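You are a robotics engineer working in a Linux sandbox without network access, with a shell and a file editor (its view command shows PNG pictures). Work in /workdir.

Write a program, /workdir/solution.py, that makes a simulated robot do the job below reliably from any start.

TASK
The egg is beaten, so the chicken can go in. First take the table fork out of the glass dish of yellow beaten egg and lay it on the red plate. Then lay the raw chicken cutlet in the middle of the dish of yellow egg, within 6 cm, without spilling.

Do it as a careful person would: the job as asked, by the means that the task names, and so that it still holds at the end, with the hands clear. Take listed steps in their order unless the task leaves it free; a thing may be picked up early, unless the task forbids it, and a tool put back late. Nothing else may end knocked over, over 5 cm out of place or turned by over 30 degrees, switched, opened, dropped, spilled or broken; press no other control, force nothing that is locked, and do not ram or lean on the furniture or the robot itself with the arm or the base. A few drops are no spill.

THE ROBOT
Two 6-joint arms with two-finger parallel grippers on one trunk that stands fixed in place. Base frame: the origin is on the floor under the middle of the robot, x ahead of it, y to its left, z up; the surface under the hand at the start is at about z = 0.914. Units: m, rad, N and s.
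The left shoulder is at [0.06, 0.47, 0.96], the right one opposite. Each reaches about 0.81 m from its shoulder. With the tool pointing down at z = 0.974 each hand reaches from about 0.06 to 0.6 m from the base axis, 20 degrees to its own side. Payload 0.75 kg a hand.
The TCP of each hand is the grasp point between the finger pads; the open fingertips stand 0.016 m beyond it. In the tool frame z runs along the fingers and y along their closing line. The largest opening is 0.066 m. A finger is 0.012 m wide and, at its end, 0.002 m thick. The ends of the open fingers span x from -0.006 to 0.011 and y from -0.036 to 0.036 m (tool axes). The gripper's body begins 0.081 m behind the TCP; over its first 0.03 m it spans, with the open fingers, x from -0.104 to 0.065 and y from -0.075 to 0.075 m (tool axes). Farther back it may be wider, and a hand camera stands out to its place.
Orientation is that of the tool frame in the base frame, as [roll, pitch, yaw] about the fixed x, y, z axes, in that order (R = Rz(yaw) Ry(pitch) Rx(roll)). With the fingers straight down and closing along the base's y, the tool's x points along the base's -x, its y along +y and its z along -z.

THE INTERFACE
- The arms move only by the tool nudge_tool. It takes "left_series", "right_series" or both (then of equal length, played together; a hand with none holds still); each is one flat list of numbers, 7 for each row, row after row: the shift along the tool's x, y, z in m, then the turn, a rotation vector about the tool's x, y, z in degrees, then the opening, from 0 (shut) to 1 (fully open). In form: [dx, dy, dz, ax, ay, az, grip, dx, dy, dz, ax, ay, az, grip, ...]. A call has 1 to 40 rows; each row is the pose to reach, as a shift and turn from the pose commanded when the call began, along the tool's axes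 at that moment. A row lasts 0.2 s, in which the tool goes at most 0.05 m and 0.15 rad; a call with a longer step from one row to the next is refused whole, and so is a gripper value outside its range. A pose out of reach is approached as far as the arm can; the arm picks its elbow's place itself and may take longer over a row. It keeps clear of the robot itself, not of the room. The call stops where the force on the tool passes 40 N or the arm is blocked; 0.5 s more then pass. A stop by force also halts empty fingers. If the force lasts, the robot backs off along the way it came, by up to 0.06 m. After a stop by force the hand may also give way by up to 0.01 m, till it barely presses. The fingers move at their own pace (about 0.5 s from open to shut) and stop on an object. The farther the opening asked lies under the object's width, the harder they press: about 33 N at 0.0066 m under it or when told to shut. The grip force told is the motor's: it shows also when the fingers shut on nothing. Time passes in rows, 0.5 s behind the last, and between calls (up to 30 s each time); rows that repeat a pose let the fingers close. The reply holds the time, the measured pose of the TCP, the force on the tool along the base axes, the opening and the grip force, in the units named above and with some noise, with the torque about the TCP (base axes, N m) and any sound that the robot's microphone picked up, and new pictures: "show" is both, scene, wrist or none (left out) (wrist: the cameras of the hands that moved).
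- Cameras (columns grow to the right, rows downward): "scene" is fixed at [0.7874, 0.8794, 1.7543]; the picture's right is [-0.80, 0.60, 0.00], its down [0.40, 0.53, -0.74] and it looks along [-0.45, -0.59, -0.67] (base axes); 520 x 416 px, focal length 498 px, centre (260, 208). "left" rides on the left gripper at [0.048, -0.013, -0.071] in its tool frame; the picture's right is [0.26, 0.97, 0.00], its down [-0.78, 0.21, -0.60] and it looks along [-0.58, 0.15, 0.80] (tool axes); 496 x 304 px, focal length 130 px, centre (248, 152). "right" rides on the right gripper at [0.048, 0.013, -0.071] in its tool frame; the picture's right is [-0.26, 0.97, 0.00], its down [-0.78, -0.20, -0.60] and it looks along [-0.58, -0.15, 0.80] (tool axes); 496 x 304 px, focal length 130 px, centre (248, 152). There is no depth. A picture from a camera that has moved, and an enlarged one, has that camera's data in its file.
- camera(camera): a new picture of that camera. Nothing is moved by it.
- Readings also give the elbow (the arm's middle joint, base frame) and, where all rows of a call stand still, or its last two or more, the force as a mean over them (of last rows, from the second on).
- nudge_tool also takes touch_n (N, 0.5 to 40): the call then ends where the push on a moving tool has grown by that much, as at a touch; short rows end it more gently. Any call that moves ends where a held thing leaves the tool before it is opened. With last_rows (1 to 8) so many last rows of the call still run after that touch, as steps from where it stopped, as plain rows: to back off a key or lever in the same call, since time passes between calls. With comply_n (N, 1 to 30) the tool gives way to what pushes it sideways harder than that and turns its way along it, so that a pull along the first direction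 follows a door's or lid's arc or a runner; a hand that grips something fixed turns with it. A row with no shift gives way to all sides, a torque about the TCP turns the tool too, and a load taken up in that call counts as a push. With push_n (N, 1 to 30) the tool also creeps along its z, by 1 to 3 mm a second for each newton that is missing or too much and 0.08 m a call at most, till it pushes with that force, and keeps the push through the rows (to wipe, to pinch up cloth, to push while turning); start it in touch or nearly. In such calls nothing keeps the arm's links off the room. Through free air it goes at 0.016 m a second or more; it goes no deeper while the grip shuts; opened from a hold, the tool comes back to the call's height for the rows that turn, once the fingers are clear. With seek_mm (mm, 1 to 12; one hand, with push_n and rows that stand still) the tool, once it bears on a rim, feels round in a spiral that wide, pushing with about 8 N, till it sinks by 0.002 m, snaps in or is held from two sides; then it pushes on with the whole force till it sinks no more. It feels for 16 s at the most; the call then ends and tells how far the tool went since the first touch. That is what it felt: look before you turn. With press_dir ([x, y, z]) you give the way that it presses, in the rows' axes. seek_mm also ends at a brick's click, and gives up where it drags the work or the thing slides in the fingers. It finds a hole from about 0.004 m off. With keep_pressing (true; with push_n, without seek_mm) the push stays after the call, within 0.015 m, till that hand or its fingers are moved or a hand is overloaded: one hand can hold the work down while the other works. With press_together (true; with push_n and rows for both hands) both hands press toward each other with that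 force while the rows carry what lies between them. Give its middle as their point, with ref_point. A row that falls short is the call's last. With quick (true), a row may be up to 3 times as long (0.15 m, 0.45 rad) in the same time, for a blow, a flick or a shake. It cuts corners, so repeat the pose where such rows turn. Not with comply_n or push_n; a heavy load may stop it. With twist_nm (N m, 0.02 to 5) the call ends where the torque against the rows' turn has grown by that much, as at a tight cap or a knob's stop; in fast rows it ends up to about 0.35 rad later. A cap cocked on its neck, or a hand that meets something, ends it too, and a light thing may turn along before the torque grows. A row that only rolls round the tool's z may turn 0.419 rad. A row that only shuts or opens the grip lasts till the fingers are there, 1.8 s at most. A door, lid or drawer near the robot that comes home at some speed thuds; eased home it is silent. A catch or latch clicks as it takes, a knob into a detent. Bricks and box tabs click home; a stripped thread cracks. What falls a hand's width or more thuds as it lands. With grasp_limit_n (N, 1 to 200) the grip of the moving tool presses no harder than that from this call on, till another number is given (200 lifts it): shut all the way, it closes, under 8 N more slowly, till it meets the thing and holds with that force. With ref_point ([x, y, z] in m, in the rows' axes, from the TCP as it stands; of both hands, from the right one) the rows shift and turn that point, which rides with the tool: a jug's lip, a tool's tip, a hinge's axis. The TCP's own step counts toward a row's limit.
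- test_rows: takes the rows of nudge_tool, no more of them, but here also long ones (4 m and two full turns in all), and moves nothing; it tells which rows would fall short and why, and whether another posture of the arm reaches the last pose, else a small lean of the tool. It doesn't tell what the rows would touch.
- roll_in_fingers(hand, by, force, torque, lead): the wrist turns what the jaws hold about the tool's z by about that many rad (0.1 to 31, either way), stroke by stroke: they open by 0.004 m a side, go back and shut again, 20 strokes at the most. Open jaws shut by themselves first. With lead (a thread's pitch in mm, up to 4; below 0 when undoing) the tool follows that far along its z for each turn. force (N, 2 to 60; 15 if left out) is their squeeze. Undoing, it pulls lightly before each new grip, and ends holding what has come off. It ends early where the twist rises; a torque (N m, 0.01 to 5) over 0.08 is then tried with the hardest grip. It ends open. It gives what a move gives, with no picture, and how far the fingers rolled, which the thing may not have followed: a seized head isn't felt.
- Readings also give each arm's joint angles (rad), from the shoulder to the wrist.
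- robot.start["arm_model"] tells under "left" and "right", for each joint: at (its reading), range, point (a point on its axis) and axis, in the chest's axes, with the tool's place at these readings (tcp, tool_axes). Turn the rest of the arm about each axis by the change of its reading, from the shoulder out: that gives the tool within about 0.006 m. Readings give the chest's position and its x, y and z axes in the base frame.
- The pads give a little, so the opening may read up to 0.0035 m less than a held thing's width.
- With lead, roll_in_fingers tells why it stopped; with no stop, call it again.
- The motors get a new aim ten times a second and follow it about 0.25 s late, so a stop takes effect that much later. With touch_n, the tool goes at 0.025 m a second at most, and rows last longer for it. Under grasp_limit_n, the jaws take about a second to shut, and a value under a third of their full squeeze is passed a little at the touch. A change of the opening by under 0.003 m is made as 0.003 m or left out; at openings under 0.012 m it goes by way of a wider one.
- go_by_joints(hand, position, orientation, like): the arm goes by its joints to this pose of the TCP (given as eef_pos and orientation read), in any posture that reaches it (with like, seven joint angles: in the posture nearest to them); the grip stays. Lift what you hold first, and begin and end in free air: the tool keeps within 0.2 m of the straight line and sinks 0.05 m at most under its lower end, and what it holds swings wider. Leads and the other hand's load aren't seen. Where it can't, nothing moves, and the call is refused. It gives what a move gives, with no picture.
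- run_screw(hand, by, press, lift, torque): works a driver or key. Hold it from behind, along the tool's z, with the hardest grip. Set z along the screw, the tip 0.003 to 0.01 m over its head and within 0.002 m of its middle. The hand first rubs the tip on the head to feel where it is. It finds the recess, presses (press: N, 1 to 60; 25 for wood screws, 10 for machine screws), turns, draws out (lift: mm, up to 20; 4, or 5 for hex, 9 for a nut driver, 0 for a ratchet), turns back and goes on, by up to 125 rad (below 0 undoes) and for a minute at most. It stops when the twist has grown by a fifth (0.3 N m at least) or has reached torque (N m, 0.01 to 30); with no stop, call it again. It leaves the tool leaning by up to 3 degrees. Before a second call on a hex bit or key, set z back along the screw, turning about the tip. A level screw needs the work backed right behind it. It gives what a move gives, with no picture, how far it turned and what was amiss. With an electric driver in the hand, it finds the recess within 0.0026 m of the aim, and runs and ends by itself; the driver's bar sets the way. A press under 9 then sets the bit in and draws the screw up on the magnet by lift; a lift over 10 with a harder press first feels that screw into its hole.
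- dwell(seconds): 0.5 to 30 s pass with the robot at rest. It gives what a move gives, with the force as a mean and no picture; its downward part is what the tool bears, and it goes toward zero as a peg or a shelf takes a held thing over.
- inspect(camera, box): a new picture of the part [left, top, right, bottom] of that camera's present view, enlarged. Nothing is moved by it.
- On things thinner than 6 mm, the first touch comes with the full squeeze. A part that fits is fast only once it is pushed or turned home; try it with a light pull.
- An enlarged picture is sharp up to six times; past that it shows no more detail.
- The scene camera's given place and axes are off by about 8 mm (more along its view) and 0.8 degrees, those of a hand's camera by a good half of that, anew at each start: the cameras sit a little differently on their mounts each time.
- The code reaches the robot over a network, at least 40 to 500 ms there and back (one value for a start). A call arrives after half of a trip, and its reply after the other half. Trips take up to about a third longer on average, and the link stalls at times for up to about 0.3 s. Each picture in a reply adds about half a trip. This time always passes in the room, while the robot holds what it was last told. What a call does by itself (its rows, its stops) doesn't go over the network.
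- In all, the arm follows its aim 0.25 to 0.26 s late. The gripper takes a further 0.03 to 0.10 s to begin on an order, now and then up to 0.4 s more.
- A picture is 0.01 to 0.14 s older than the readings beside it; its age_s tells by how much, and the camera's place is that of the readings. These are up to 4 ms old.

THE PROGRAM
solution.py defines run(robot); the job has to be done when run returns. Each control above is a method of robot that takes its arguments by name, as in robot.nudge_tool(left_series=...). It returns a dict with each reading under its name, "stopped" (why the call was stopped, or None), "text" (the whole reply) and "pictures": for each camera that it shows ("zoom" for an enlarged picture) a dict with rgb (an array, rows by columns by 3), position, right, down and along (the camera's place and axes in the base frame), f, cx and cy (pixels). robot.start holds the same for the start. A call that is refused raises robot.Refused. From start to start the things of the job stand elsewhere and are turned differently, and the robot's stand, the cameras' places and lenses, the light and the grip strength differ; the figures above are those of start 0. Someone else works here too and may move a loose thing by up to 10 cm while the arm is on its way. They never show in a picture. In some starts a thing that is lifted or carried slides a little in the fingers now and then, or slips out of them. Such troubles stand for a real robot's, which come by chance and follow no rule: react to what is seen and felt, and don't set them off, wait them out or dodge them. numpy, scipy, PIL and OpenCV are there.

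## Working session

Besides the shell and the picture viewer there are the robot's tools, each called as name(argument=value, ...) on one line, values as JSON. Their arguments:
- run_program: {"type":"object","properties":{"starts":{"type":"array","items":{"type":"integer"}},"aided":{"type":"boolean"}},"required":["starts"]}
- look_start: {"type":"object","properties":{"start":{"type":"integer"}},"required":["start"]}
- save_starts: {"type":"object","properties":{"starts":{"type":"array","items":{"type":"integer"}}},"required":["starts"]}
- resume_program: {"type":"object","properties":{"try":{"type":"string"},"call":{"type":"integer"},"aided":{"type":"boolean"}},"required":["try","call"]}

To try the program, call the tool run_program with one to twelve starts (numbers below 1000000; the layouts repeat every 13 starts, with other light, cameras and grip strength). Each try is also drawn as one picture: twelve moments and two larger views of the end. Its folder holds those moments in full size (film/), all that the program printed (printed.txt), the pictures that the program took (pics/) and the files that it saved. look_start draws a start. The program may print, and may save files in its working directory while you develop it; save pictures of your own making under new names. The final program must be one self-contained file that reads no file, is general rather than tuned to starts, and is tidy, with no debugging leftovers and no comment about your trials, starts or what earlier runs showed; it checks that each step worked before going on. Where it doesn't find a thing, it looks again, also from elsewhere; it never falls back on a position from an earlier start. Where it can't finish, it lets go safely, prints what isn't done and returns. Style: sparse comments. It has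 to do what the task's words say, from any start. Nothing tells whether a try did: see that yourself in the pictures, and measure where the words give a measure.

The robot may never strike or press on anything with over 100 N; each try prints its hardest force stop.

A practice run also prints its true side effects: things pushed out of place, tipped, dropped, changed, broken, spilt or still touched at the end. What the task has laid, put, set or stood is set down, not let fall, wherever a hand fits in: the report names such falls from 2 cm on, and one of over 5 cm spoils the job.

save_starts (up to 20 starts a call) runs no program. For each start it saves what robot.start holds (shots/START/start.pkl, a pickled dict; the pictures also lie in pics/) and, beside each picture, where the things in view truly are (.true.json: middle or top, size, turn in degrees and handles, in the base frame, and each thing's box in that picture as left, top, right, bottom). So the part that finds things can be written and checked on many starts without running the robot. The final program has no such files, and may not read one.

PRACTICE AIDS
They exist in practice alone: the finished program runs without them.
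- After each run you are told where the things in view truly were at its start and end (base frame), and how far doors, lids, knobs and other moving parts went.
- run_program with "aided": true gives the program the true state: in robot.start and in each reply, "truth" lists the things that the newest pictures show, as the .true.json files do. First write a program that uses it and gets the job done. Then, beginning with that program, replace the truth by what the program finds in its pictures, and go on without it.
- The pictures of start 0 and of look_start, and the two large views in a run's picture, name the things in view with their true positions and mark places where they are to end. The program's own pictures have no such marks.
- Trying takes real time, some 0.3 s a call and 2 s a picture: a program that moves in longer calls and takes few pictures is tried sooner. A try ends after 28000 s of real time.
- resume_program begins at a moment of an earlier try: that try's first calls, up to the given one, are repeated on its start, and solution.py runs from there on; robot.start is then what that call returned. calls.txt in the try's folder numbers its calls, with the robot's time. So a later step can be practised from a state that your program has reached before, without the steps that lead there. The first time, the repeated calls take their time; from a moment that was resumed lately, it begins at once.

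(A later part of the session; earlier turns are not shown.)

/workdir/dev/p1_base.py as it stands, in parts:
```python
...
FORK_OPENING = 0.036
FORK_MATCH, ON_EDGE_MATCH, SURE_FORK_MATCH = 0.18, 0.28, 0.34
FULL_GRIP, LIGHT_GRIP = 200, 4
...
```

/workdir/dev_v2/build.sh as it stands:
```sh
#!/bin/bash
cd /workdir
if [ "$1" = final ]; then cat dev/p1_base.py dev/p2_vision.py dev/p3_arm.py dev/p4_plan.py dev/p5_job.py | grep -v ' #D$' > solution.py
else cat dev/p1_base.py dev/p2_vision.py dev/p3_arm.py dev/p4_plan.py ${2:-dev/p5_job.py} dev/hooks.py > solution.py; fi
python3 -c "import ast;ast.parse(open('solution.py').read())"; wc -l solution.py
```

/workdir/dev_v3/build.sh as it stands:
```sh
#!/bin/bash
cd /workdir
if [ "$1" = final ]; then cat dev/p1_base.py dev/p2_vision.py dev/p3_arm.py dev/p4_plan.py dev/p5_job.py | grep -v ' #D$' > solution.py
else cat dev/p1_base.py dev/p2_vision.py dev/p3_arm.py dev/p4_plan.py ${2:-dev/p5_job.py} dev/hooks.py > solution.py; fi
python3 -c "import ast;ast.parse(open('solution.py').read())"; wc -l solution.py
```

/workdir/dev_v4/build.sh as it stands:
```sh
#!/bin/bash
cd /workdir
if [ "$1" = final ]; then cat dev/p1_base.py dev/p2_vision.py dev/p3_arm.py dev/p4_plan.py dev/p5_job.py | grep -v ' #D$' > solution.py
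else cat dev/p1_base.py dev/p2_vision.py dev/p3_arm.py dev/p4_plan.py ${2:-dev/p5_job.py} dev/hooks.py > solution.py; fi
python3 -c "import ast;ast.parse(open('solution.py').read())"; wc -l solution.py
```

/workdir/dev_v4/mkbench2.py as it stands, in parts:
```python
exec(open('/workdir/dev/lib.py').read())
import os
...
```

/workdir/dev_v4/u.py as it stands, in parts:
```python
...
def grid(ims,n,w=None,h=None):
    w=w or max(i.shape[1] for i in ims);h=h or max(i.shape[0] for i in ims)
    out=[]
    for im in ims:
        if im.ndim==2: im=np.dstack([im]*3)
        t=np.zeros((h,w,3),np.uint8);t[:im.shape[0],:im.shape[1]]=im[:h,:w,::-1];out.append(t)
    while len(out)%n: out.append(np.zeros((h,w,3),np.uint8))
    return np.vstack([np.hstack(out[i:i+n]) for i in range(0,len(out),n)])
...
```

View /workdir/view/a.png

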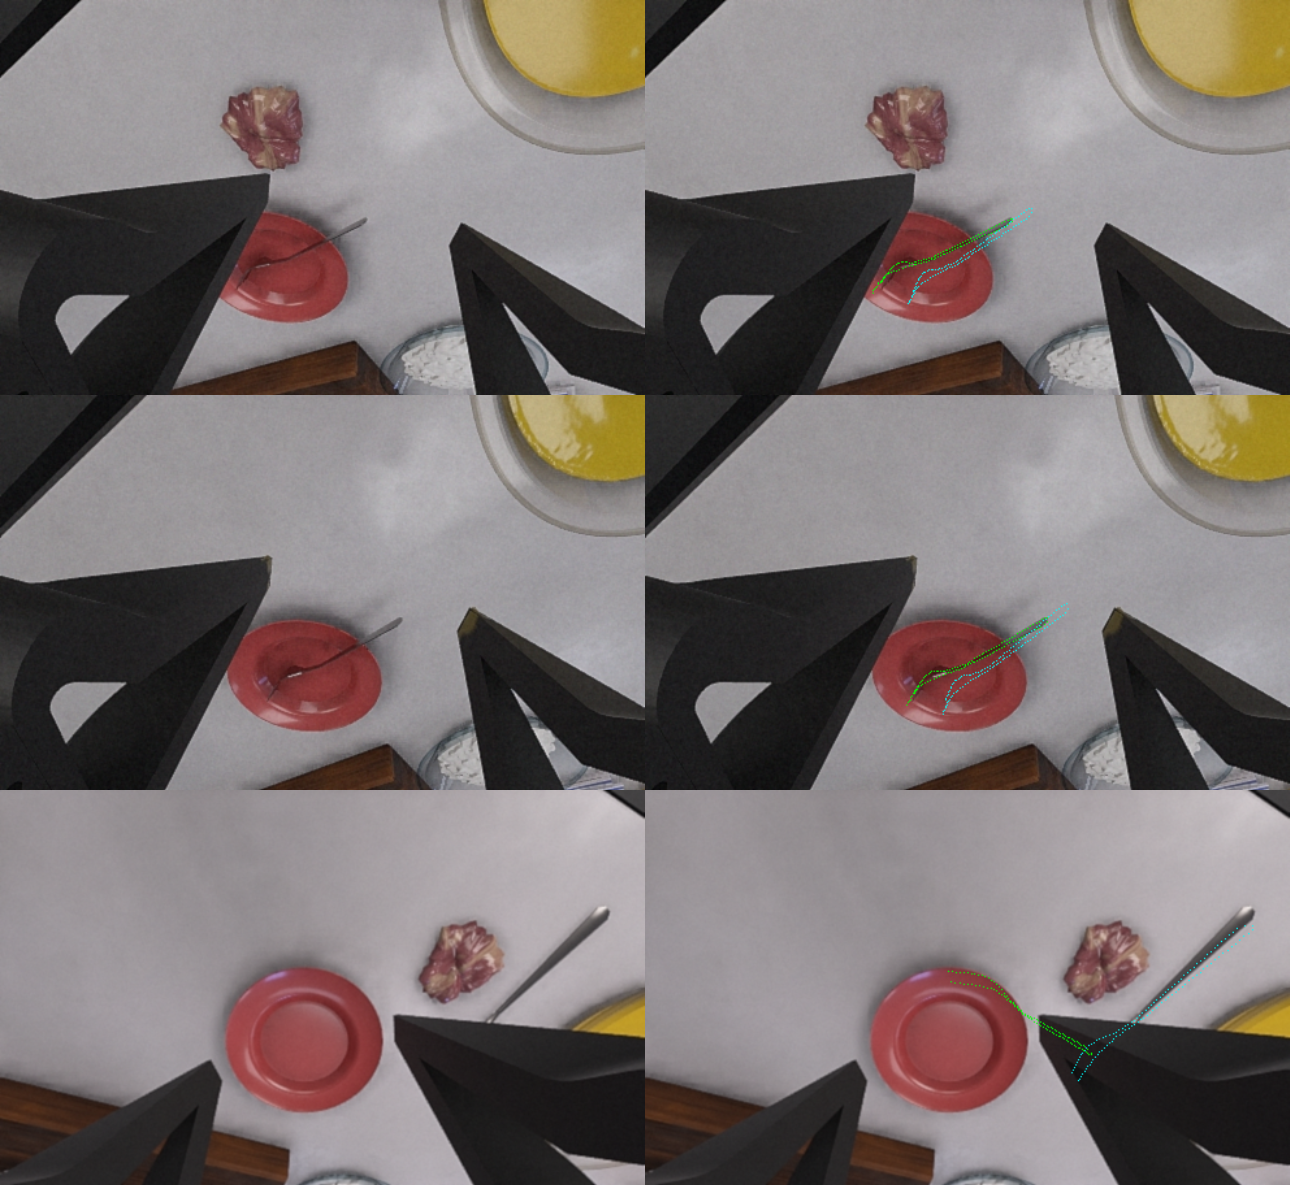

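```bash
cd /workdir && grep -n 'sight\|survey\|find_cutlet' runs/038_start158/dbg.txt | cut -c1-140
```

```text
1:[3 5s] sight dish True dish_err [17. -0.] scene
2:[3 5s] sight plate True plate_err [18. -1.] scene
3:[3 5s] survey dish_err [17. -0.] plate_err [18. -1.] cutlet_err [18. -3.]
4:[6 8s] sight dish True dish_err [15.  1.] scene
5:[6 8s] sight dish True dish_err [ -3. -14.] left tilt [5.  0.6] mm 0.90
6:[7 8s] sight plate True plate_err [ -0. -15.] scene
7:[9 12s] sight dish True dish_err [ -3. -14.] scene
10:[11 19s] sight dish True dish_err [ 8. -1.] left tilt [6.5 0.6] mm 0.90
11:[11 19s] sight_fork [0.4014 0.2608 0.9618 2.4763 0.3605 0.064 ] 0.58 seen 0.67 | fork [0.399, 0.265, 0.963] 2.548 21
18:[45 74s] sight plate True plate_err [-8.  7.] left tilt [10.4  1.6] mm 0.90
21:[56 94s] sight dish True dish_err [ -2. -14.] scene
22:[56 94s] sight plate True plate_err [  0. -15.] scene
23:[56 94s] survey dish_err [ -2. -14.] plate_err [  0. -15.] cutlet_err [ -1. -18.]
24:[58 99s] sight plate True plate_err [-26. -17.] left tilt [7.  0.1] mm 0.90
26:[60 108s] find_cutlet cutlet_err [ -1. -16.]
28:[62 112s] sight_cutlet cutlet_err [ -3. -12.]
33:[71 131s] sight dish False dish_err [ -2. -14.] left tilt [7.  0.1] mm 0.90
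34:[72 131s] sight dish True dish_err [ -3. -14.] scene
36:[81 145s] sight dish True dish_err [  0. -16.] scene
37:[81 145s] sight plate True plate_err [  0. -15.] scene
38:[81 145s] survey dish_err [  0. -16.] plate_err [  0. -15.] cutlet_err [-15.  -7.]
39:[83 150s] sight plate True plate_err [-26. -22.] left tilt [ 6.5 -0.5] mm 0.90
41:[85 159s] sight dish True dish_err [ -0. -17.] scene
42:[85 159s] find_cutlet cutlet_err [ -1. -17.]
```

```bash
cd /workdir && sed -i 's/FORK_MATCH, ON_EDGE_MATCH, SURE_FORK_MATCH = 0.18, 0.28, 0.34/FORK_MATCH, ON_EDGE_MATCH, SURE_FORK_MATCH = 0.18, 0.28, 0.38/' dev/p1_base.py && dev/build.sh final && grep -n 'dbg\|_VERBOSE\|#D\|open(\|pickle\|truth' solution.py; awk 'length>120{print FILENAME": "FNR}' solution.py; python3 -m pyflakes solution.py 2>&1 | head; python3 - <<'EOF'
import ast,re,collections
s=open('/workdir/solution.py').read()
t=ast.parse(s)
names=set()
for n in ast.walk(t):
    if isinstance(n,(ast.FunctionDef,ast.ClassDef)): names.add(n.name)
    if isinstance(n,ast.Name) and isinstance(n.ctx,ast.Store): names.add(n.id)
    if isinstance(n,ast.Attribute) and isinstance(n.ctx,ast.Store): names.add(n.attr)
    if isinstance(n,ast.arg): names.add(n.arg)
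print([n for n in names if len(re.findall(r'\b'+n+r'\b',s))<2])
print(len([l for l in s.split('\n') if '#' in l]))
print('\n'.join(l for l in s.split('\n') if '#' in l))
EOF
cp -r dev dev_v5
```

```text
1348 solution.py
python3.13: No module named pyflakes
[]
8
# Round things: the circle that is seen (radius, height, the slant of view at which the side below it shows)
# and the upper surface by radius.
# The fork, x from the handle to the tines and z out of its back: x, half width, z.
            # Standing on its edge, the fork mirrors the plate's red.
        # Out of a dish the fork is taken by its handle's end; flat on the counter it is gripped best at its arch.
        # A low view along the bare counter tells little about the fork's ends.
        # Held by its faces, the fork is too thin to show in the opening.
            # Hanging tines touch first, and the lighter grip lets them turn up.
```

run_program(starts=[220,222,223,224,225,226,227,228,230,231,232,233])

```text
start 220: the program ran to its end; ended at 140 s after 68 calls; force stops 0; side effects: none; picture: runs/039_start220/film.png
truly, at the start (base frame, m): table fork middle [0.496, 0.433, 0.963], turned -107.0 degrees; red side plate middle [0.514, -0.068, 0.928], turned -36.0 degrees; chicken cutlet middle [0.357, 0.05, 0.921]; egg pie dish middle [0.43, 0.365, 0.94], turned -73.0 degrees; nozzle cap middle [0.336, 0.652, 1.096], turned -80.0 degrees; oil squeeze bottle middle [0.336, 0.652, 1.0], turned -80.0 degrees; nozzle cap middle [0.395, 0.66, 1.041], turned -80.0 degrees; vinegar squeeze bottle middle [0.395, 0.66, 0.972], turned -80.0 degrees; cayenne jar lid middle [0.559, 0.616, 1.014], turned -38.0 degrees; lid middle [0.354, 0.726, 1.109], turned -90.0 degrees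; cayenne pepper jar middle [0.559, 0.616, 0.966], turned -38.0 degrees; olive oil bottle middle [0.354, 0.726, 1.015], turned -90.0 degrees
truly, at the end (base frame, m): table fork middle [0.493, -0.04, 0.947], turned -61.0 degrees; red side plate middle [0.514, -0.068, 0.928], turned -36.0 degrees; chicken cutlet middle [0.435, 0.362, 0.926]; egg pie dish middle [0.43, 0.365, 0.94], turned -73.0 degrees; nozzle cap middle [0.336, 0.652, 1.096], turned -80.0 degrees; oil squeeze bottle middle [0.336, 0.652, 1.0], turned -80.0 degrees; nozzle cap middle [0.395, 0.66, 1.041], turned -80.0 degrees; lid middle [0.354, 0.726, 1.109], turned -90.0 degrees; vinegar squeeze bottle middle [0.395, 0.66, 0.972], turned -80.0 degrees; olive oil bottle middle [0.354, 0.726, 1.015], turned -90.0 degrees; cayenne jar lid middle [0.559, 0.616, 1.014], turned -38.0 degrees; cayenne pepper jar middle [0.559, 0.616, 0.966], turned -38.0 degrees

start 222: the program ran to its end; ended at 115 s after 63 calls; force stops 0; side effects: none; picture: runs/039_start222/film.png
truly, at the start (base frame, m): table fork middle [0.412, 0.394, 0.963], turned -92.0 degrees; red side plate middle [0.499, 0.004, 0.928], turned -2.0 degrees; chicken cutlet middle [0.357, 0.0, 0.921]; egg pie dish middle [0.366, 0.312, 0.94], turned -58.0 degrees; nozzle cap middle [0.336, 0.602, 1.096], turned -80.0 degrees; oil squeeze bottle middle [0.336, 0.602, 1.0], turned -80.0 degrees; nozzle cap middle [0.395, 0.61, 1.041], turned -80.0 degrees; vinegar squeeze bottle middle [0.395, 0.61, 0.972], turned -80.0 degrees; lid middle [0.354, 0.676, 1.109], turned -90.0 degrees; olive oil bottle middle [0.354, 0.676, 1.015], turned -90.0 degrees; cayenne pepper jar middle [0.559, 0.566, 0.966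], turned -38.0 degrees
truly, at the end (base frame, m): table fork middle [0.479, 0.036, 0.947], turned -59.0 degrees; red side plate middle [0.499, 0.004, 0.928], turned -2.0 degrees; chicken cutlet middle [0.37, 0.308, 0.926]; egg pie dish middle [0.366, 0.312, 0.94], turned -58.0 degrees; nozzle cap middle [0.336, 0.602, 1.096], turned -80.0 degrees; lid middle [0.354, 0.676, 1.109], turned -90.0 degrees; oil squeeze bottle middle [0.336, 0.602, 1.0], turned -80.0 degrees; nozzle cap middle [0.395, 0.61, 1.041], turned -80.0 degrees; olive oil bottle middle [0.354, 0.676, 1.015], turned -90.0 degrees; vinegar squeeze bottle middle [0.395, 0.61, 0.972], turned -80.0 degrees; cayenne pepper jar middle [0.559, 0.566, 0.966], turned -38.0 degrees
truly, parts that move: utensil unit top drawer slides from 0 (shut) to 460 (open) mm: 0 at the start, 0 to 0 on the way, 0 at the end

start 223: the program ran to its end; ended at 124 s after 76 calls; force stops 0; side effects: none; picture: runs/039_start223/film.png
truly, at the start (base frame, m): table fork middle [0.399, 0.265, 0.963], turned 146.0 degrees; red side plate middle [0.496, -0.026, 0.928], turned -143.0 degrees; chicken cutlet middle [0.357, 0.05, 0.921]; egg pie dish middle [0.353, 0.347, 0.94], turned -180.0 degrees; nozzle cap middle [0.336, 0.652, 1.096], turned -80.0 degrees; oil squeeze bottle middle [0.336, 0.652, 1.0], turned -80.0 degrees; vinegar squeeze bottle middle [0.395, 0.66, 0.972], turned -80.0 degrees; cayenne jar lid middle [0.559, 0.616, 1.014], turned -38.0 degrees; olive oil bottle middle [0.354, 0.726, 1.015], turned -90.0 degrees; cayenne pepper jar middle [0.559, 0.616, 0.966], turned -38.0 degrees
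truly, at the end (base frame, m): table fork middle [0.486, 0.007, 0.947], turned -78.0 degrees; red side plate middle [0.496, -0.026, 0.928], turned -143.0 degrees; chicken cutlet middle [0.346, 0.336, 0.926]; egg pie dish middle [0.353, 0.347, 0.94], turned -180.0 degrees; nozzle cap middle [0.336, 0.652, 1.096], turned -80.0 degrees; oil squeeze bottle middle [0.336, 0.652, 1.0], turned -80.0 degrees; vinegar squeeze bottle middle [0.395, 0.66, 0.972], turned -80.0 degrees; olive oil bottle middle [0.354, 0.726, 1.015], turned -90.0 degrees; cayenne jar lid middle [0.559, 0.616, 1.014], turned -38.0 degrees; cayenne pepper jar middle [0.559, 0.616, 0.966], turned -38.0 degrees
truly, parts that move: utensil unit top drawer slides from 0 (shut) to 460 (open) mm: 0 at the start, 0 to 0 on the way, 0 at the end

start 224: the program ran to its end; ended at 145 s after 90 calls; force stops 0; side effects: none; picture: runs/039_start224/film.png
truly, at the start (base frame, m): table fork middle [0.39, 0.37, 0.963], turned -53.0 degrees; red side plate middle [0.511, -0.052, 0.928], turned -22.0 degrees; chicken cutlet middle [0.357, 0.0, 0.921]; egg pie dish middle [0.406, 0.277, 0.94], turned -19.0 degrees; nozzle cap middle [0.336, 0.602, 1.096], turned -80.0 degrees; oil squeeze bottle middle [0.336, 0.602, 1.0], turned -80.0 degrees; nozzle cap middle [0.395, 0.61, 1.041], turned -80.0 degrees; vinegar squeeze bottle middle [0.395, 0.61, 0.972], turned -80.0 degrees; cayenne jar lid middle [0.56, 0.566, 1.014], turned -38.0 degrees; cayenne pepper jar middle [0.56, 0.566, 0.966], turned -38.0 degrees; lid middle [0.354, 0.676, 1.109], turned -90.0 degrees; olive oil bottle middle [0.354, 0.676, 1.015], turned -90.0 degrees
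truly, at the end (base frame, m): table fork middle [0.496, -0.022, 0.947], turned -61.0 degrees; red side plate middle [0.511, -0.052, 0.928], turned -22.0 degrees; chicken cutlet middle [0.401, 0.27, 0.926]; egg pie dish middle [0.404, 0.277, 0.94], turned -18.0 degrees; nozzle cap middle [0.336, 0.602, 1.096], turned -80.0 degrees; lid middle [0.354, 0.676, 1.109], turned -90.0 degrees; oil squeeze bottle middle [0.336, 0.602, 1.0], turned -80.0 degrees; nozzle cap middle [0.395, 0.61, 1.041], turned -80.0 degrees; olive oil bottle middle [0.354, 0.676, 1.015], turned -90.0 degrees; vinegar squeeze bottle middle [0.395, 0.61, 0.972], turned -80.0 degrees; cayenne jar lid middle [0.56, 0.566, 1.014], turned -38.0 degrees; cayenne pepper jar middle [0.56, 0.566, 0.966], turned -38.0 degrees
truly, parts that move: utensil unit top drawer slides from 0 (shut) to 460 (open) mm: 0 at the start, 0 to 0 on the way, 0 at the end

start 225: the program ran to its end; ended at 125 s after 65 calls; force stops 0; side effects: none; picture: runs/039_start225/film.png
truly, at the start (base frame, m): table fork middle [0.303, 0.27, 0.963], turned -10.0 degrees; red side plate middle [0.53, -0.151, 0.928], turned 95.0 degrees; chicken cutlet middle [0.357, 0.0, 0.921]; egg pie dish middle [0.378, 0.213, 0.94], turned 23.0 degrees; nozzle cap middle [0.336, 0.602, 1.096], turned -80.0 degrees; oil squeeze bottle middle [0.336, 0.602, 1.0], turned -80.0 degrees
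truly, at the end (base frame, m): table fork middle [0.506, -0.125, 0.947], turned -50.0 degrees; red side plate middle [0.53, -0.151, 0.928], turned 95.0 degrees; chicken cutlet middle [0.383, 0.212, 0.926]; egg pie dish middle [0.378, 0.213, 0.94], turned 23.0 degrees; nozzle cap middle [0.336, 0.602, 1.096], turned -80.0 degrees; oil squeeze bottle middle [0.336, 0.602, 1.0], turned -80.0 degrees; nozzle cap middle [0.395, 0.61, 1.041], turned -80.0 degrees; olive oil bottle middle [0.354, 0.676, 1.015], turned -90.0 degrees; vinegar squeeze bottle middle [0.395, 0.61, 0.972], turned -80.0 degrees; cayenne jar lid middle [0.559, 0.566, 1.014], turned -38.0 degrees; cayenne pepper jar middle [0.559, 0.566, 0.966], turned -38.0 degrees
truly, parts that move: utensil unit top drawer slides from 0 (shut) to 460 (open) mm: 0 at the start, 0 to 0 on the way, 0 at the end

start 226: the program ran to its end; ended at 208 s after 106 calls; force stops 0; side effects: none; picture: runs/039_start226/film.png
truly, at the start (base frame, m): table fork middle [0.524, 0.251, 0.963], turned 175.0 degrees; red side plate middle [0.523, -0.074, 0.928], turned -127.0 degrees; chicken cutlet middle [0.407, 0.0, 0.921]; egg pie dish middle [0.444, 0.301, 0.94], turned -151.0 degrees; nozzle cap middle [0.386, 0.602, 1.096], turned -80.0 degrees; oil squeeze bottle middle [0.386, 0.602, 1.0], turned -80.0 degrees
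truly, at the end (base frame, m): table fork middle [0.52, -0.047, 0.936], turned -82.0 degrees; red side plate middle [0.523, -0.074, 0.928], turned -127.0 degrees; chicken cutlet middle [0.443, 0.298, 0.926]; egg pie dish middle [0.444, 0.3, 0.94], turned -157.0 degrees; nozzle cap middle [0.386, 0.602, 1.096], turned -80.0 degrees; oil squeeze bottle middle [0.386, 0.602, 1.0], turned -80.0 degrees; nozzle cap middle [0.445, 0.61, 1.041], turned -80.0 degrees; olive oil bottle middle [0.404, 0.676, 1.015], turned -90.0 degrees; vinegar squeeze bottle middle [0.445, 0.61, 0.972], turned -80.0 degrees; cayenne jar lid middle [0.609, 0.566, 1.014], turned -38.0 degrees; cayenne pepper jar middle [0.609, 0.566, 0.966], turned -38.0 degrees
truly, parts that move: utensil unit top drawer slides from 0 (shut) to 460 (open) mm: 0 at the start, 0 to 0 on the way, 0 at the end
Looking again: the fork is not between the fingers

start 227: the program ran to its end; ended at 120 s after 65 calls; force stops 0; side effects: none; picture: runs/039_start227/film.png
truly, at the start (base frame, m): table fork middle [0.336, 0.395, 0.963], turned -20.0 degrees; red side plate middle [0.479, -0.101, 0.928], turned -144.0 degrees; chicken cutlet middle [0.357, 0.0, 0.921]; egg pie dish middle [0.401, 0.326, 0.94], turned 14.0 degrees; nozzle cap middle [0.336, 0.602, 1.096], turned -80.0 degrees; oil squeeze bottle middle [0.336, 0.602, 1.0], turned -80.0 degrees; nozzle cap middle [0.395, 0.61, 1.041], turned -80.0 degrees; vinegar squeeze bottle middle [0.395, 0.61, 0.972], turned -80.0 degrees; olive oil bottle middle [0.354, 0.676, 1.015], turned -90.0 degrees
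truly, at the end (base frame, m): table fork middle [0.464, -0.069, 0.947], turned -67.0 degrees; red side plate middle [0.479, -0.101, 0.928], turned -144.0 degrees; chicken cutlet middle [0.405, 0.323, 0.926]; egg pie dish middle [0.401, 0.326, 0.94], turned 14.0 degrees; nozzle cap middle [0.336, 0.602, 1.096], turned -80.0 degrees; oil squeeze bottle middle [0.336, 0.602, 1.0], turned -80.0 degrees; nozzle cap middle [0.395, 0.61, 1.041], turned -80.0 degrees; olive oil bottle middle [0.354, 0.676, 1.015], turned -90.0 degrees; vinegar squeeze bottle middle [0.395, 0.61, 0.972], turned -80.0 degrees

start 228: the program ran to its end; ended at 112 s after 64 calls; force stops 0; side effects: none; picture: runs/039_start228/film.png
truly, at the start (base frame, m): table fork middle [0.354, 0.284, 0.963], turned 49.0 degrees; red side plate middle [0.539, -0.006, 0.928], turned 97.0 degrees; chicken cutlet middle [0.357, 0.05, 0.921]; egg pie dish middle [0.442, 0.319, 0.94], turned 83.0 degrees; nozzle cap middle [0.395, 0.66, 1.041], turned -80.0 degrees; oil squeeze bottle middle [0.336, 0.652, 1.0], turned -80.0 degrees; vinegar squeeze bottle middle [0.395, 0.66, 0.972], turned -80.0 degrees; olive oil bottle middle [0.354, 0.726, 1.015], turned -90.0 degrees
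truly, at the end (base frame, m): table fork middle [0.516, 0.019, 0.947], turned -52.0 degrees; red side plate middle [0.539, -0.006, 0.928], turned 97.0 degrees; chicken cutlet middle [0.446, 0.318, 0.927]; egg pie dish middle [0.442, 0.319, 0.94], turned 83.0 degrees; oil squeeze bottle middle [0.336, 0.652, 1.0], turned -80.0 degrees; nozzle cap middle [0.395, 0.66, 1.041], turned -80.0 degrees; vinegar squeeze bottle middle [0.395, 0.66, 0.972], turned -80.0 degrees; olive oil bottle middle [0.354, 0.726, 1.015], turned -90.0 degrees

start 230: the program ran to its end; ended at 138 s after 73 calls; force stops 0; side effects: none; picture: runs/039_start230/film.png
truly, at the start (base frame, m): table fork middle [0.304, 0.172, 0.963], turned 48.0 degrees; red side plate middle [0.496, -0.171, 0.928], turned 92.0 degrees; chicken cutlet middle [0.357, -0.05, 0.921]; egg pie dish middle [0.392, 0.206, 0.94], turned 82.0 degrees
truly, at the end (base frame, m): table fork middle [0.483, -0.139, 0.935], turned -71.0 degrees; red side plate middle [0.496, -0.171, 0.928], turned 92.0 degrees; chicken cutlet middle [0.397, 0.203, 0.926]; egg pie dish middle [0.392, 0.206, 0.94], turned 82.0 degrees; nozzle cap middle [0.336, 0.552, 1.096], turned -80.0 degrees; oil squeeze bottle middle [0.336, 0.552, 1.0], turned -80.0 degrees; nozzle cap middle [0.395, 0.56, 1.041], turned -80.0 degrees; olive oil bottle middle [0.354, 0.626, 1.015], turned -90.0 degrees; vinegar squeeze bottle middle [0.395, 0.56, 0.972], turned -80.0 degrees; cayenne jar lid middle [0.559, 0.516, 1.014], turned -38.0 degrees; cayenne pepper jar middle [0.559, 0.516, 0.966], turned -38.0 degrees
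truly, parts that move: utensil unit top drawer slides from 0 (shut) to 460 (open) mm: 0 at the start, 0 to 0 on the way, 0 at the end

start 231: the program ran to its end; ended at 151 s after 88 calls; force stops 0; side effects: none; picture: runs/039_start231/film.png
truly, at the start (base frame, m): table fork middle [0.53, 0.344, 0.963], turned -140.0 degrees; red side plate middle [0.555, -0.075, 0.928], turned -49.0 degrees; chicken cutlet middle [0.407, 0.0, 0.921]; egg pie dish middle [0.438, 0.323, 0.94], turned -107.0 degrees; lid middle [0.404, 0.676, 1.109], turned -90.0 degrees; nozzle cap middle [0.386, 0.602, 1.096], turned -80.0 degrees; olive oil bottle middle [0.404, 0.676, 1.015], turned -90.0 degrees; oil squeeze bottle middle [0.386, 0.602, 1.0], turned -80.0 degrees; nozzle cap middle [0.445, 0.61, 1.041], turned -80.0 degrees; vinegar squeeze bottle middle [0.445, 0.61, 0.972], turned -80.0 degrees; cayenne jar lid middle [0.609, 0.566, 1.014], turned -38.0 degrees
truly, at the end (base frame, m): table fork middle [0.541, -0.052, 0.948], turned -58.0 degrees; red side plate middle [0.555, -0.075, 0.928], turned -49.0 degrees; chicken cutlet middle [0.44, 0.315, 0.926]; egg pie dish middle [0.436, 0.321, 0.94], turned -104.0 degrees; nozzle cap middle [0.386, 0.602, 1.096], turned -80.0 degrees; oil squeeze bottle middle [0.386, 0.602, 1.0], turned -80.0 degrees; lid middle [0.404, 0.676, 1.109], turned -90.0 degrees; nozzle cap middle [0.445, 0.61, 1.041], turned -80.0 degrees; olive oil bottle middle [0.404, 0.676, 1.015], turned -90.0 degrees; vinegar squeeze bottle middle [0.445, 0.61, 0.972], turned -80.0 degrees; cayenne jar lid middle [0.609, 0.566, 1.014], turned -38.0 degrees; cayenne pepper jar middle [0.609, 0.566, 0.966], turned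 -38.0 degrees
truly, parts that move: utensil unit top drawer slides from 0 (shut) to 460 (open) mm: 0 at the start, 0 to 0 on the way, 0 at the end

start 232: the program ran to its end; ended at 250 s after 143 calls; force stops 0; side effects: none; picture: runs/039_start232/film.png
truly, at the start (base frame, m): table fork middle [0.495, 0.185, 0.963], turned -173.0 degrees; red side plate middle [0.503, -0.162, 0.928], turned 12.0 degrees; chicken cutlet middle [0.357, -0.05, 0.921]; egg pie dish middle [0.406, 0.217, 0.94], turned -139.0 degrees; lid middle [0.354, 0.626, 1.109], turned -90.0 degrees; olive oil bottle middle [0.354, 0.626, 1.015], turned -90.0 degrees; nozzle cap middle [0.336, 0.552, 1.096], turned -80.0 degrees; nozzle cap middle [0.395, 0.56, 1.041], turned -80.0 degrees; oil squeeze bottle middle [0.336, 0.552, 1.0], turned -80.0 degrees; vinegar squeeze bottle middle [0.395, 0.56, 0.972], turned -80.0 degrees; cayenne jar lid middle [0.559, 0.516, 1.014], turned -38.0 degrees; cayenne pepper jar middle [0.559, 0.516, 0.966], turned -38.0 degrees
truly, at the end (base frame, m): table fork middle [0.495, -0.138, 0.948], turned -70.0 degrees; red side plate middle [0.503, -0.162, 0.928], turned 11.0 degrees; chicken cutlet middle [0.41, 0.22, 0.926]; egg pie dish middle [0.412, 0.22, 0.94], turned -140.0 degrees; nozzle cap middle [0.336, 0.552, 1.096], turned -80.0 degrees; lid middle [0.354, 0.626, 1.109], turned -90.0 degrees; oil squeeze bottle middle [0.336, 0.552, 1.0], turned -80.0 degrees; nozzle cap middle [0.395, 0.56, 1.041], turned -80.0 degrees; olive oil bottle middle [0.354, 0.626, 1.015], turned -90.0 degrees; vinegar squeeze bottle middle [0.395, 0.56, 0.972], turned -80.0 degrees; cayenne jar lid middle [0.559, 0.516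, 1.014], turned -38.0 degrees; cayenne pepper jar middle [0.559, 0.516, 0.966], turned -38.0 degrees
Looking again: the left arm stopped in row 1 (left hand): the held thing left the tool; the commanded pose is now the measured one

start 233: the program ran to its end; ended at 139 s after 67 calls; force stops 0; side effects: none; picture: runs/039_start233/film.png
truly, at the start (base frame, m): table fork middle [0.496, 0.433, 0.963], turned -107.0 degrees; red side plate middle [0.514, -0.068, 0.928], turned -36.0 degrees; chicken cutlet middle [0.357, 0.05, 0.921]; egg pie dish middle [0.43, 0.365, 0.94], turned -73.0 degrees; nozzle cap middle [0.336, 0.652, 1.096], turned -80.0 degrees; nozzle cap middle [0.395, 0.66, 1.041], turned -80.0 degrees; oil squeeze bottle middle [0.336, 0.652, 1.0], turned -80.0 degrees; vinegar squeeze bottle middle [0.395, 0.66, 0.972], turned -80.0 degrees; cayenne pepper jar middle [0.559, 0.616, 0.966], turned -38.0 degrees; olive oil bottle middle [0.354, 0.726, 1.015], turned -90.0 degrees
truly, at the end (base frame, m): table fork middle [0.503, -0.037, 0.948], turned -62.0 degrees; red side plate middle [0.514, -0.068, 0.928], turned -36.0 degrees; chicken cutlet middle [0.422, 0.363, 0.926]; egg pie dish middle [0.43, 0.365, 0.94], turned -73.0 degrees; nozzle cap middle [0.336, 0.652, 1.096], turned -80.0 degrees; oil squeeze bottle middle [0.336, 0.652, 1.0], turned -80.0 degrees; nozzle cap middle [0.395, 0.66, 1.041], turned -80.0 degrees; vinegar squeeze bottle middle [0.395, 0.66, 0.972], turned -80.0 degrees; olive oil bottle middle [0.354, 0.726, 1.015], turned -90.0 degrees; cayenne pepper jar middle [0.559, 0.616, 0.966], turned -38.0 degrees
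```

```bash
cd /workdir && python3 - <<'EOF'
import sys;sys.path.insert(0,'/workdir/dev')
from u import *
import glob
ims=[]
for r in sorted(glob.glob('/workdir/runs/039_start*')):
    ps=sorted(glob.glob(r+'/pics/*_zoom.png'))
    f=sorted(glob.glob(r+'/film/*'))
    if r.endswith('220'): print([x.split('/')[-1] for x in f])
    im=cv2.imread([x for x in f if x.endswith('.png')][11])
    h,w=im.shape[:2]
    im=im[int(h*.36):int(h*.86),int(w*.38):]
    im=cv2.resize(im,(420,int(420*im.shape[0]/im.shape[1])),interpolation=cv2.INTER_CUBIC)
    cv2.putText(im,r[-3:],(3,14),0,.5,(0,255,0),1);ims.append(im[...,::-1])
cv2.imwrite('/workdir/view/a.png',grid(ims,3))
EOF
```

```text
['00_0s.png', '01_12s.png', '02_26s.png', '03_37s.png', '04_49s.png', '05_59s.png', '06_65s.png', '07_83s.png', '08_97s.png', '09_110s.png', '10_123s.png', '11_140s.png']
```

View /workdir/view/a.png

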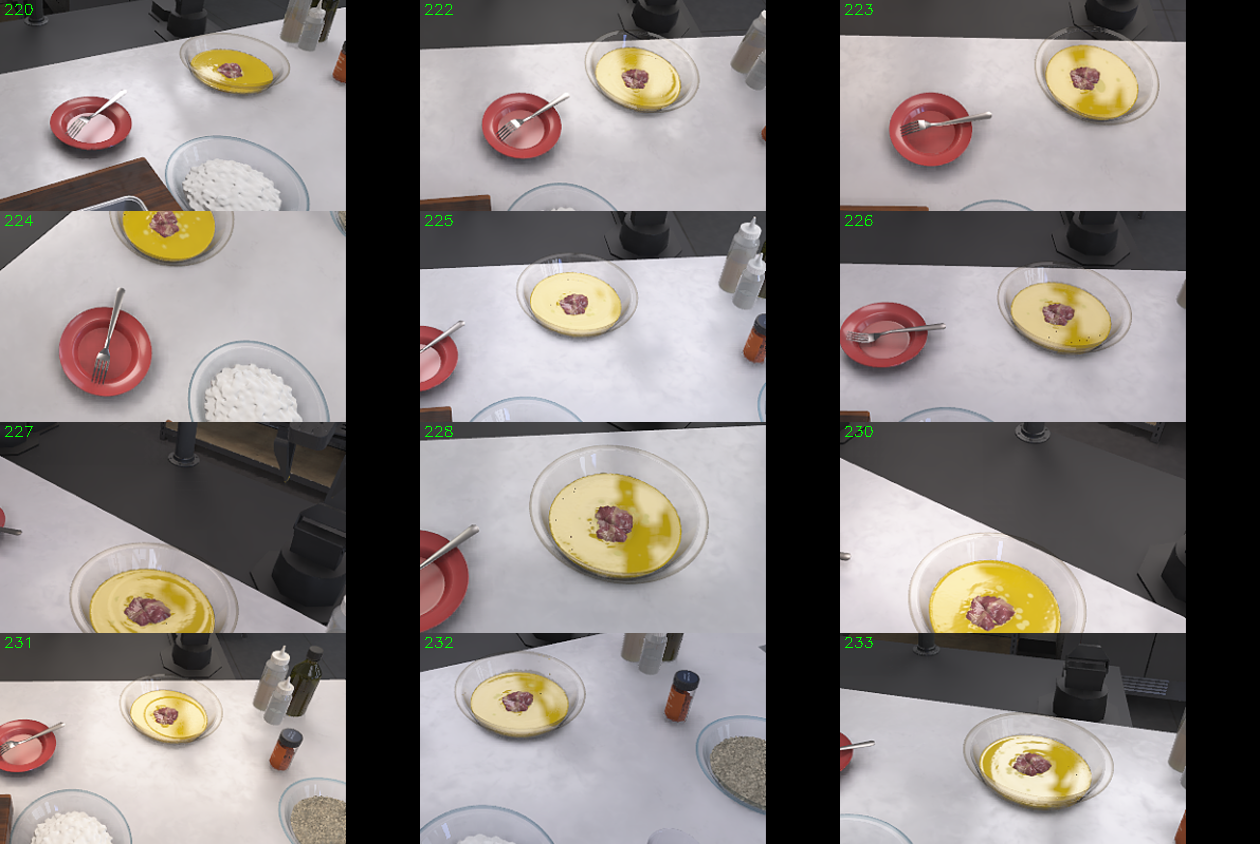

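```bash
cd /workdir && python3 - <<'EOF'
import sys;sys.path.insert(0,'/workdir/dev')
from u import *
import glob
ims=[]
for r in sorted(glob.glob('/workdir/runs/039_start*')):
    ps=sorted(glob.glob(r+'/pics/*_zoom.png'))
    im=cv2.imread(ps[-2])
    im=cv2.resize(im,(320,256),interpolation=cv2.INTER_AREA)
    cv2.putText(im,r[-3:],(3,14),0,.5,(0,255,0),1);ims.append(im[...,::-1])
cv2.imwrite('/workdir/view/a.png',grid(ims,4))
EOF
sed -n 1,200p runs/039_start232/calls.txt | cut -c1-150 | awk 'NR>=10 && NR<=110' | head -30
```

```text
10 29.6 s nudge_tool
11 33.6 s nudge_tool
12 34.8 s nudge_tool
13 34.8 s inspect
14 37.6 s nudge_tool
15 38.5 s nudge_tool
16 39.5 s nudge_tool
17 40.5 s nudge_tool
18 42.2 s nudge_tool
19 43.4 s nudge_tool
20 44.6 s nudge_tool
21 45.7 s nudge_tool
22 49.2 s nudge_tool
23 53.8 s nudge_tool
24 56.8 s nudge_tool
25 58.3 s nudge_tool
26 58.4 s inspect
27 58.5 s inspect
28 60.0 s nudge_tool
29 61.8 s nudge_tool
30 63.7 s nudge_tool
31 65.4 s nudge_tool
32 66.2 s nudge_tool
33 67.2 s nudge_tool
34 68.7 s nudge_tool
35 69.7 s nudge_tool
36 69.7 s inspect
37 71.0 s nudge_tool
38 71.0 s inspect
39 77.5 s nudge_tool
```

View /workdir/view/a.png

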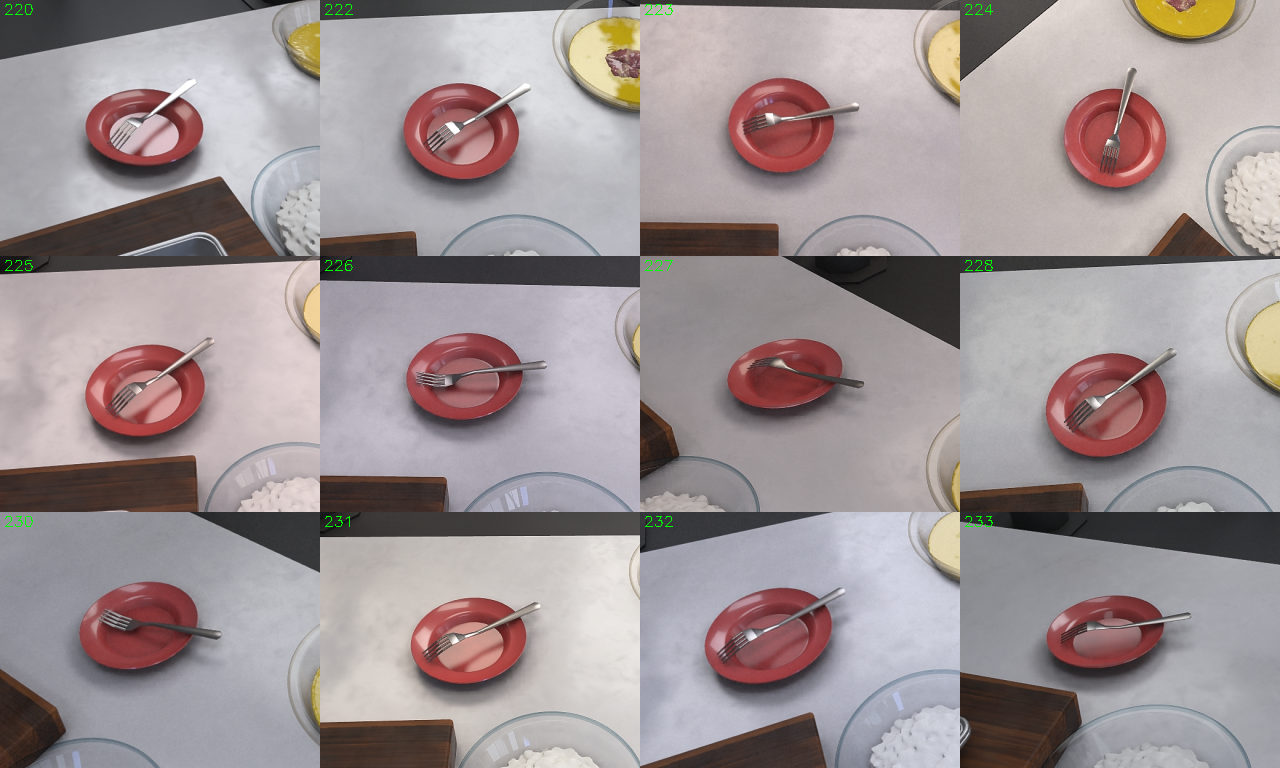

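View /workdir/runs/039_start232/film.png

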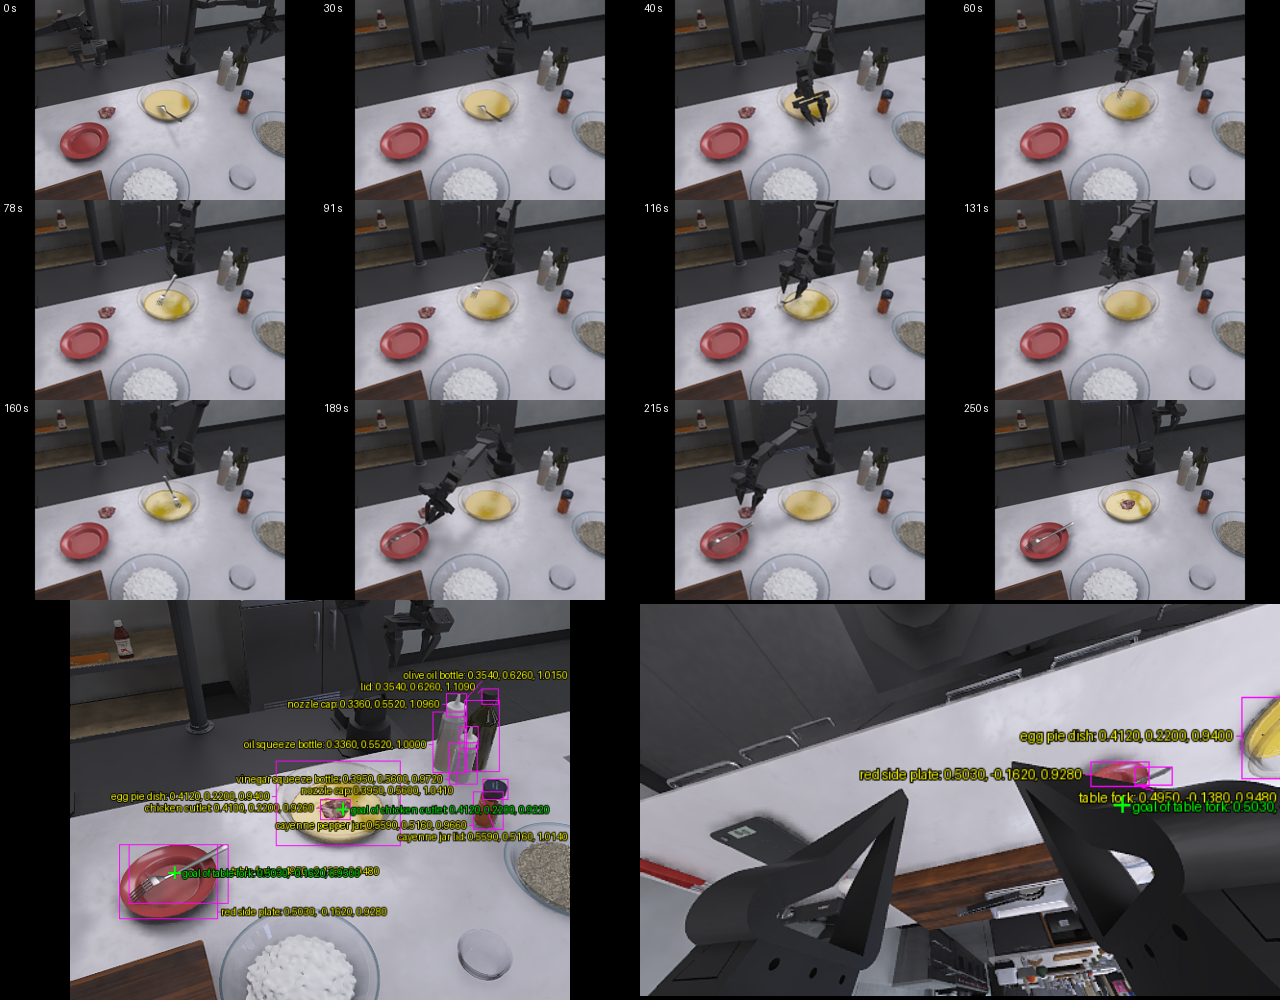

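```bash
cd /workdir && python3 - <<'EOF'
import sys;sys.path.insert(0,'/workdir/dev')
from u import *
import glob
ims=[]
for s,n in((226,16),(230,8)):
    ps=sorted(glob.glob(f'/workdir/runs/039_start{s}/pics/*_zoom.png'))[4:4+n]
    for p in ps:
        im=cv2.imread(p);im=cv2.resize(im,(214,150),interpolation=cv2.INTER_AREA)
        cv2.putText(im,f'{s}:'+p.split('/')[-1][:3],(3,14),0,.45,(0,255,0),1);ims.append(im[...,::-1])
cv2.imwrite('/workdir/view/a.png',grid(ims,6))
EOF
```

```text
(no output)
```

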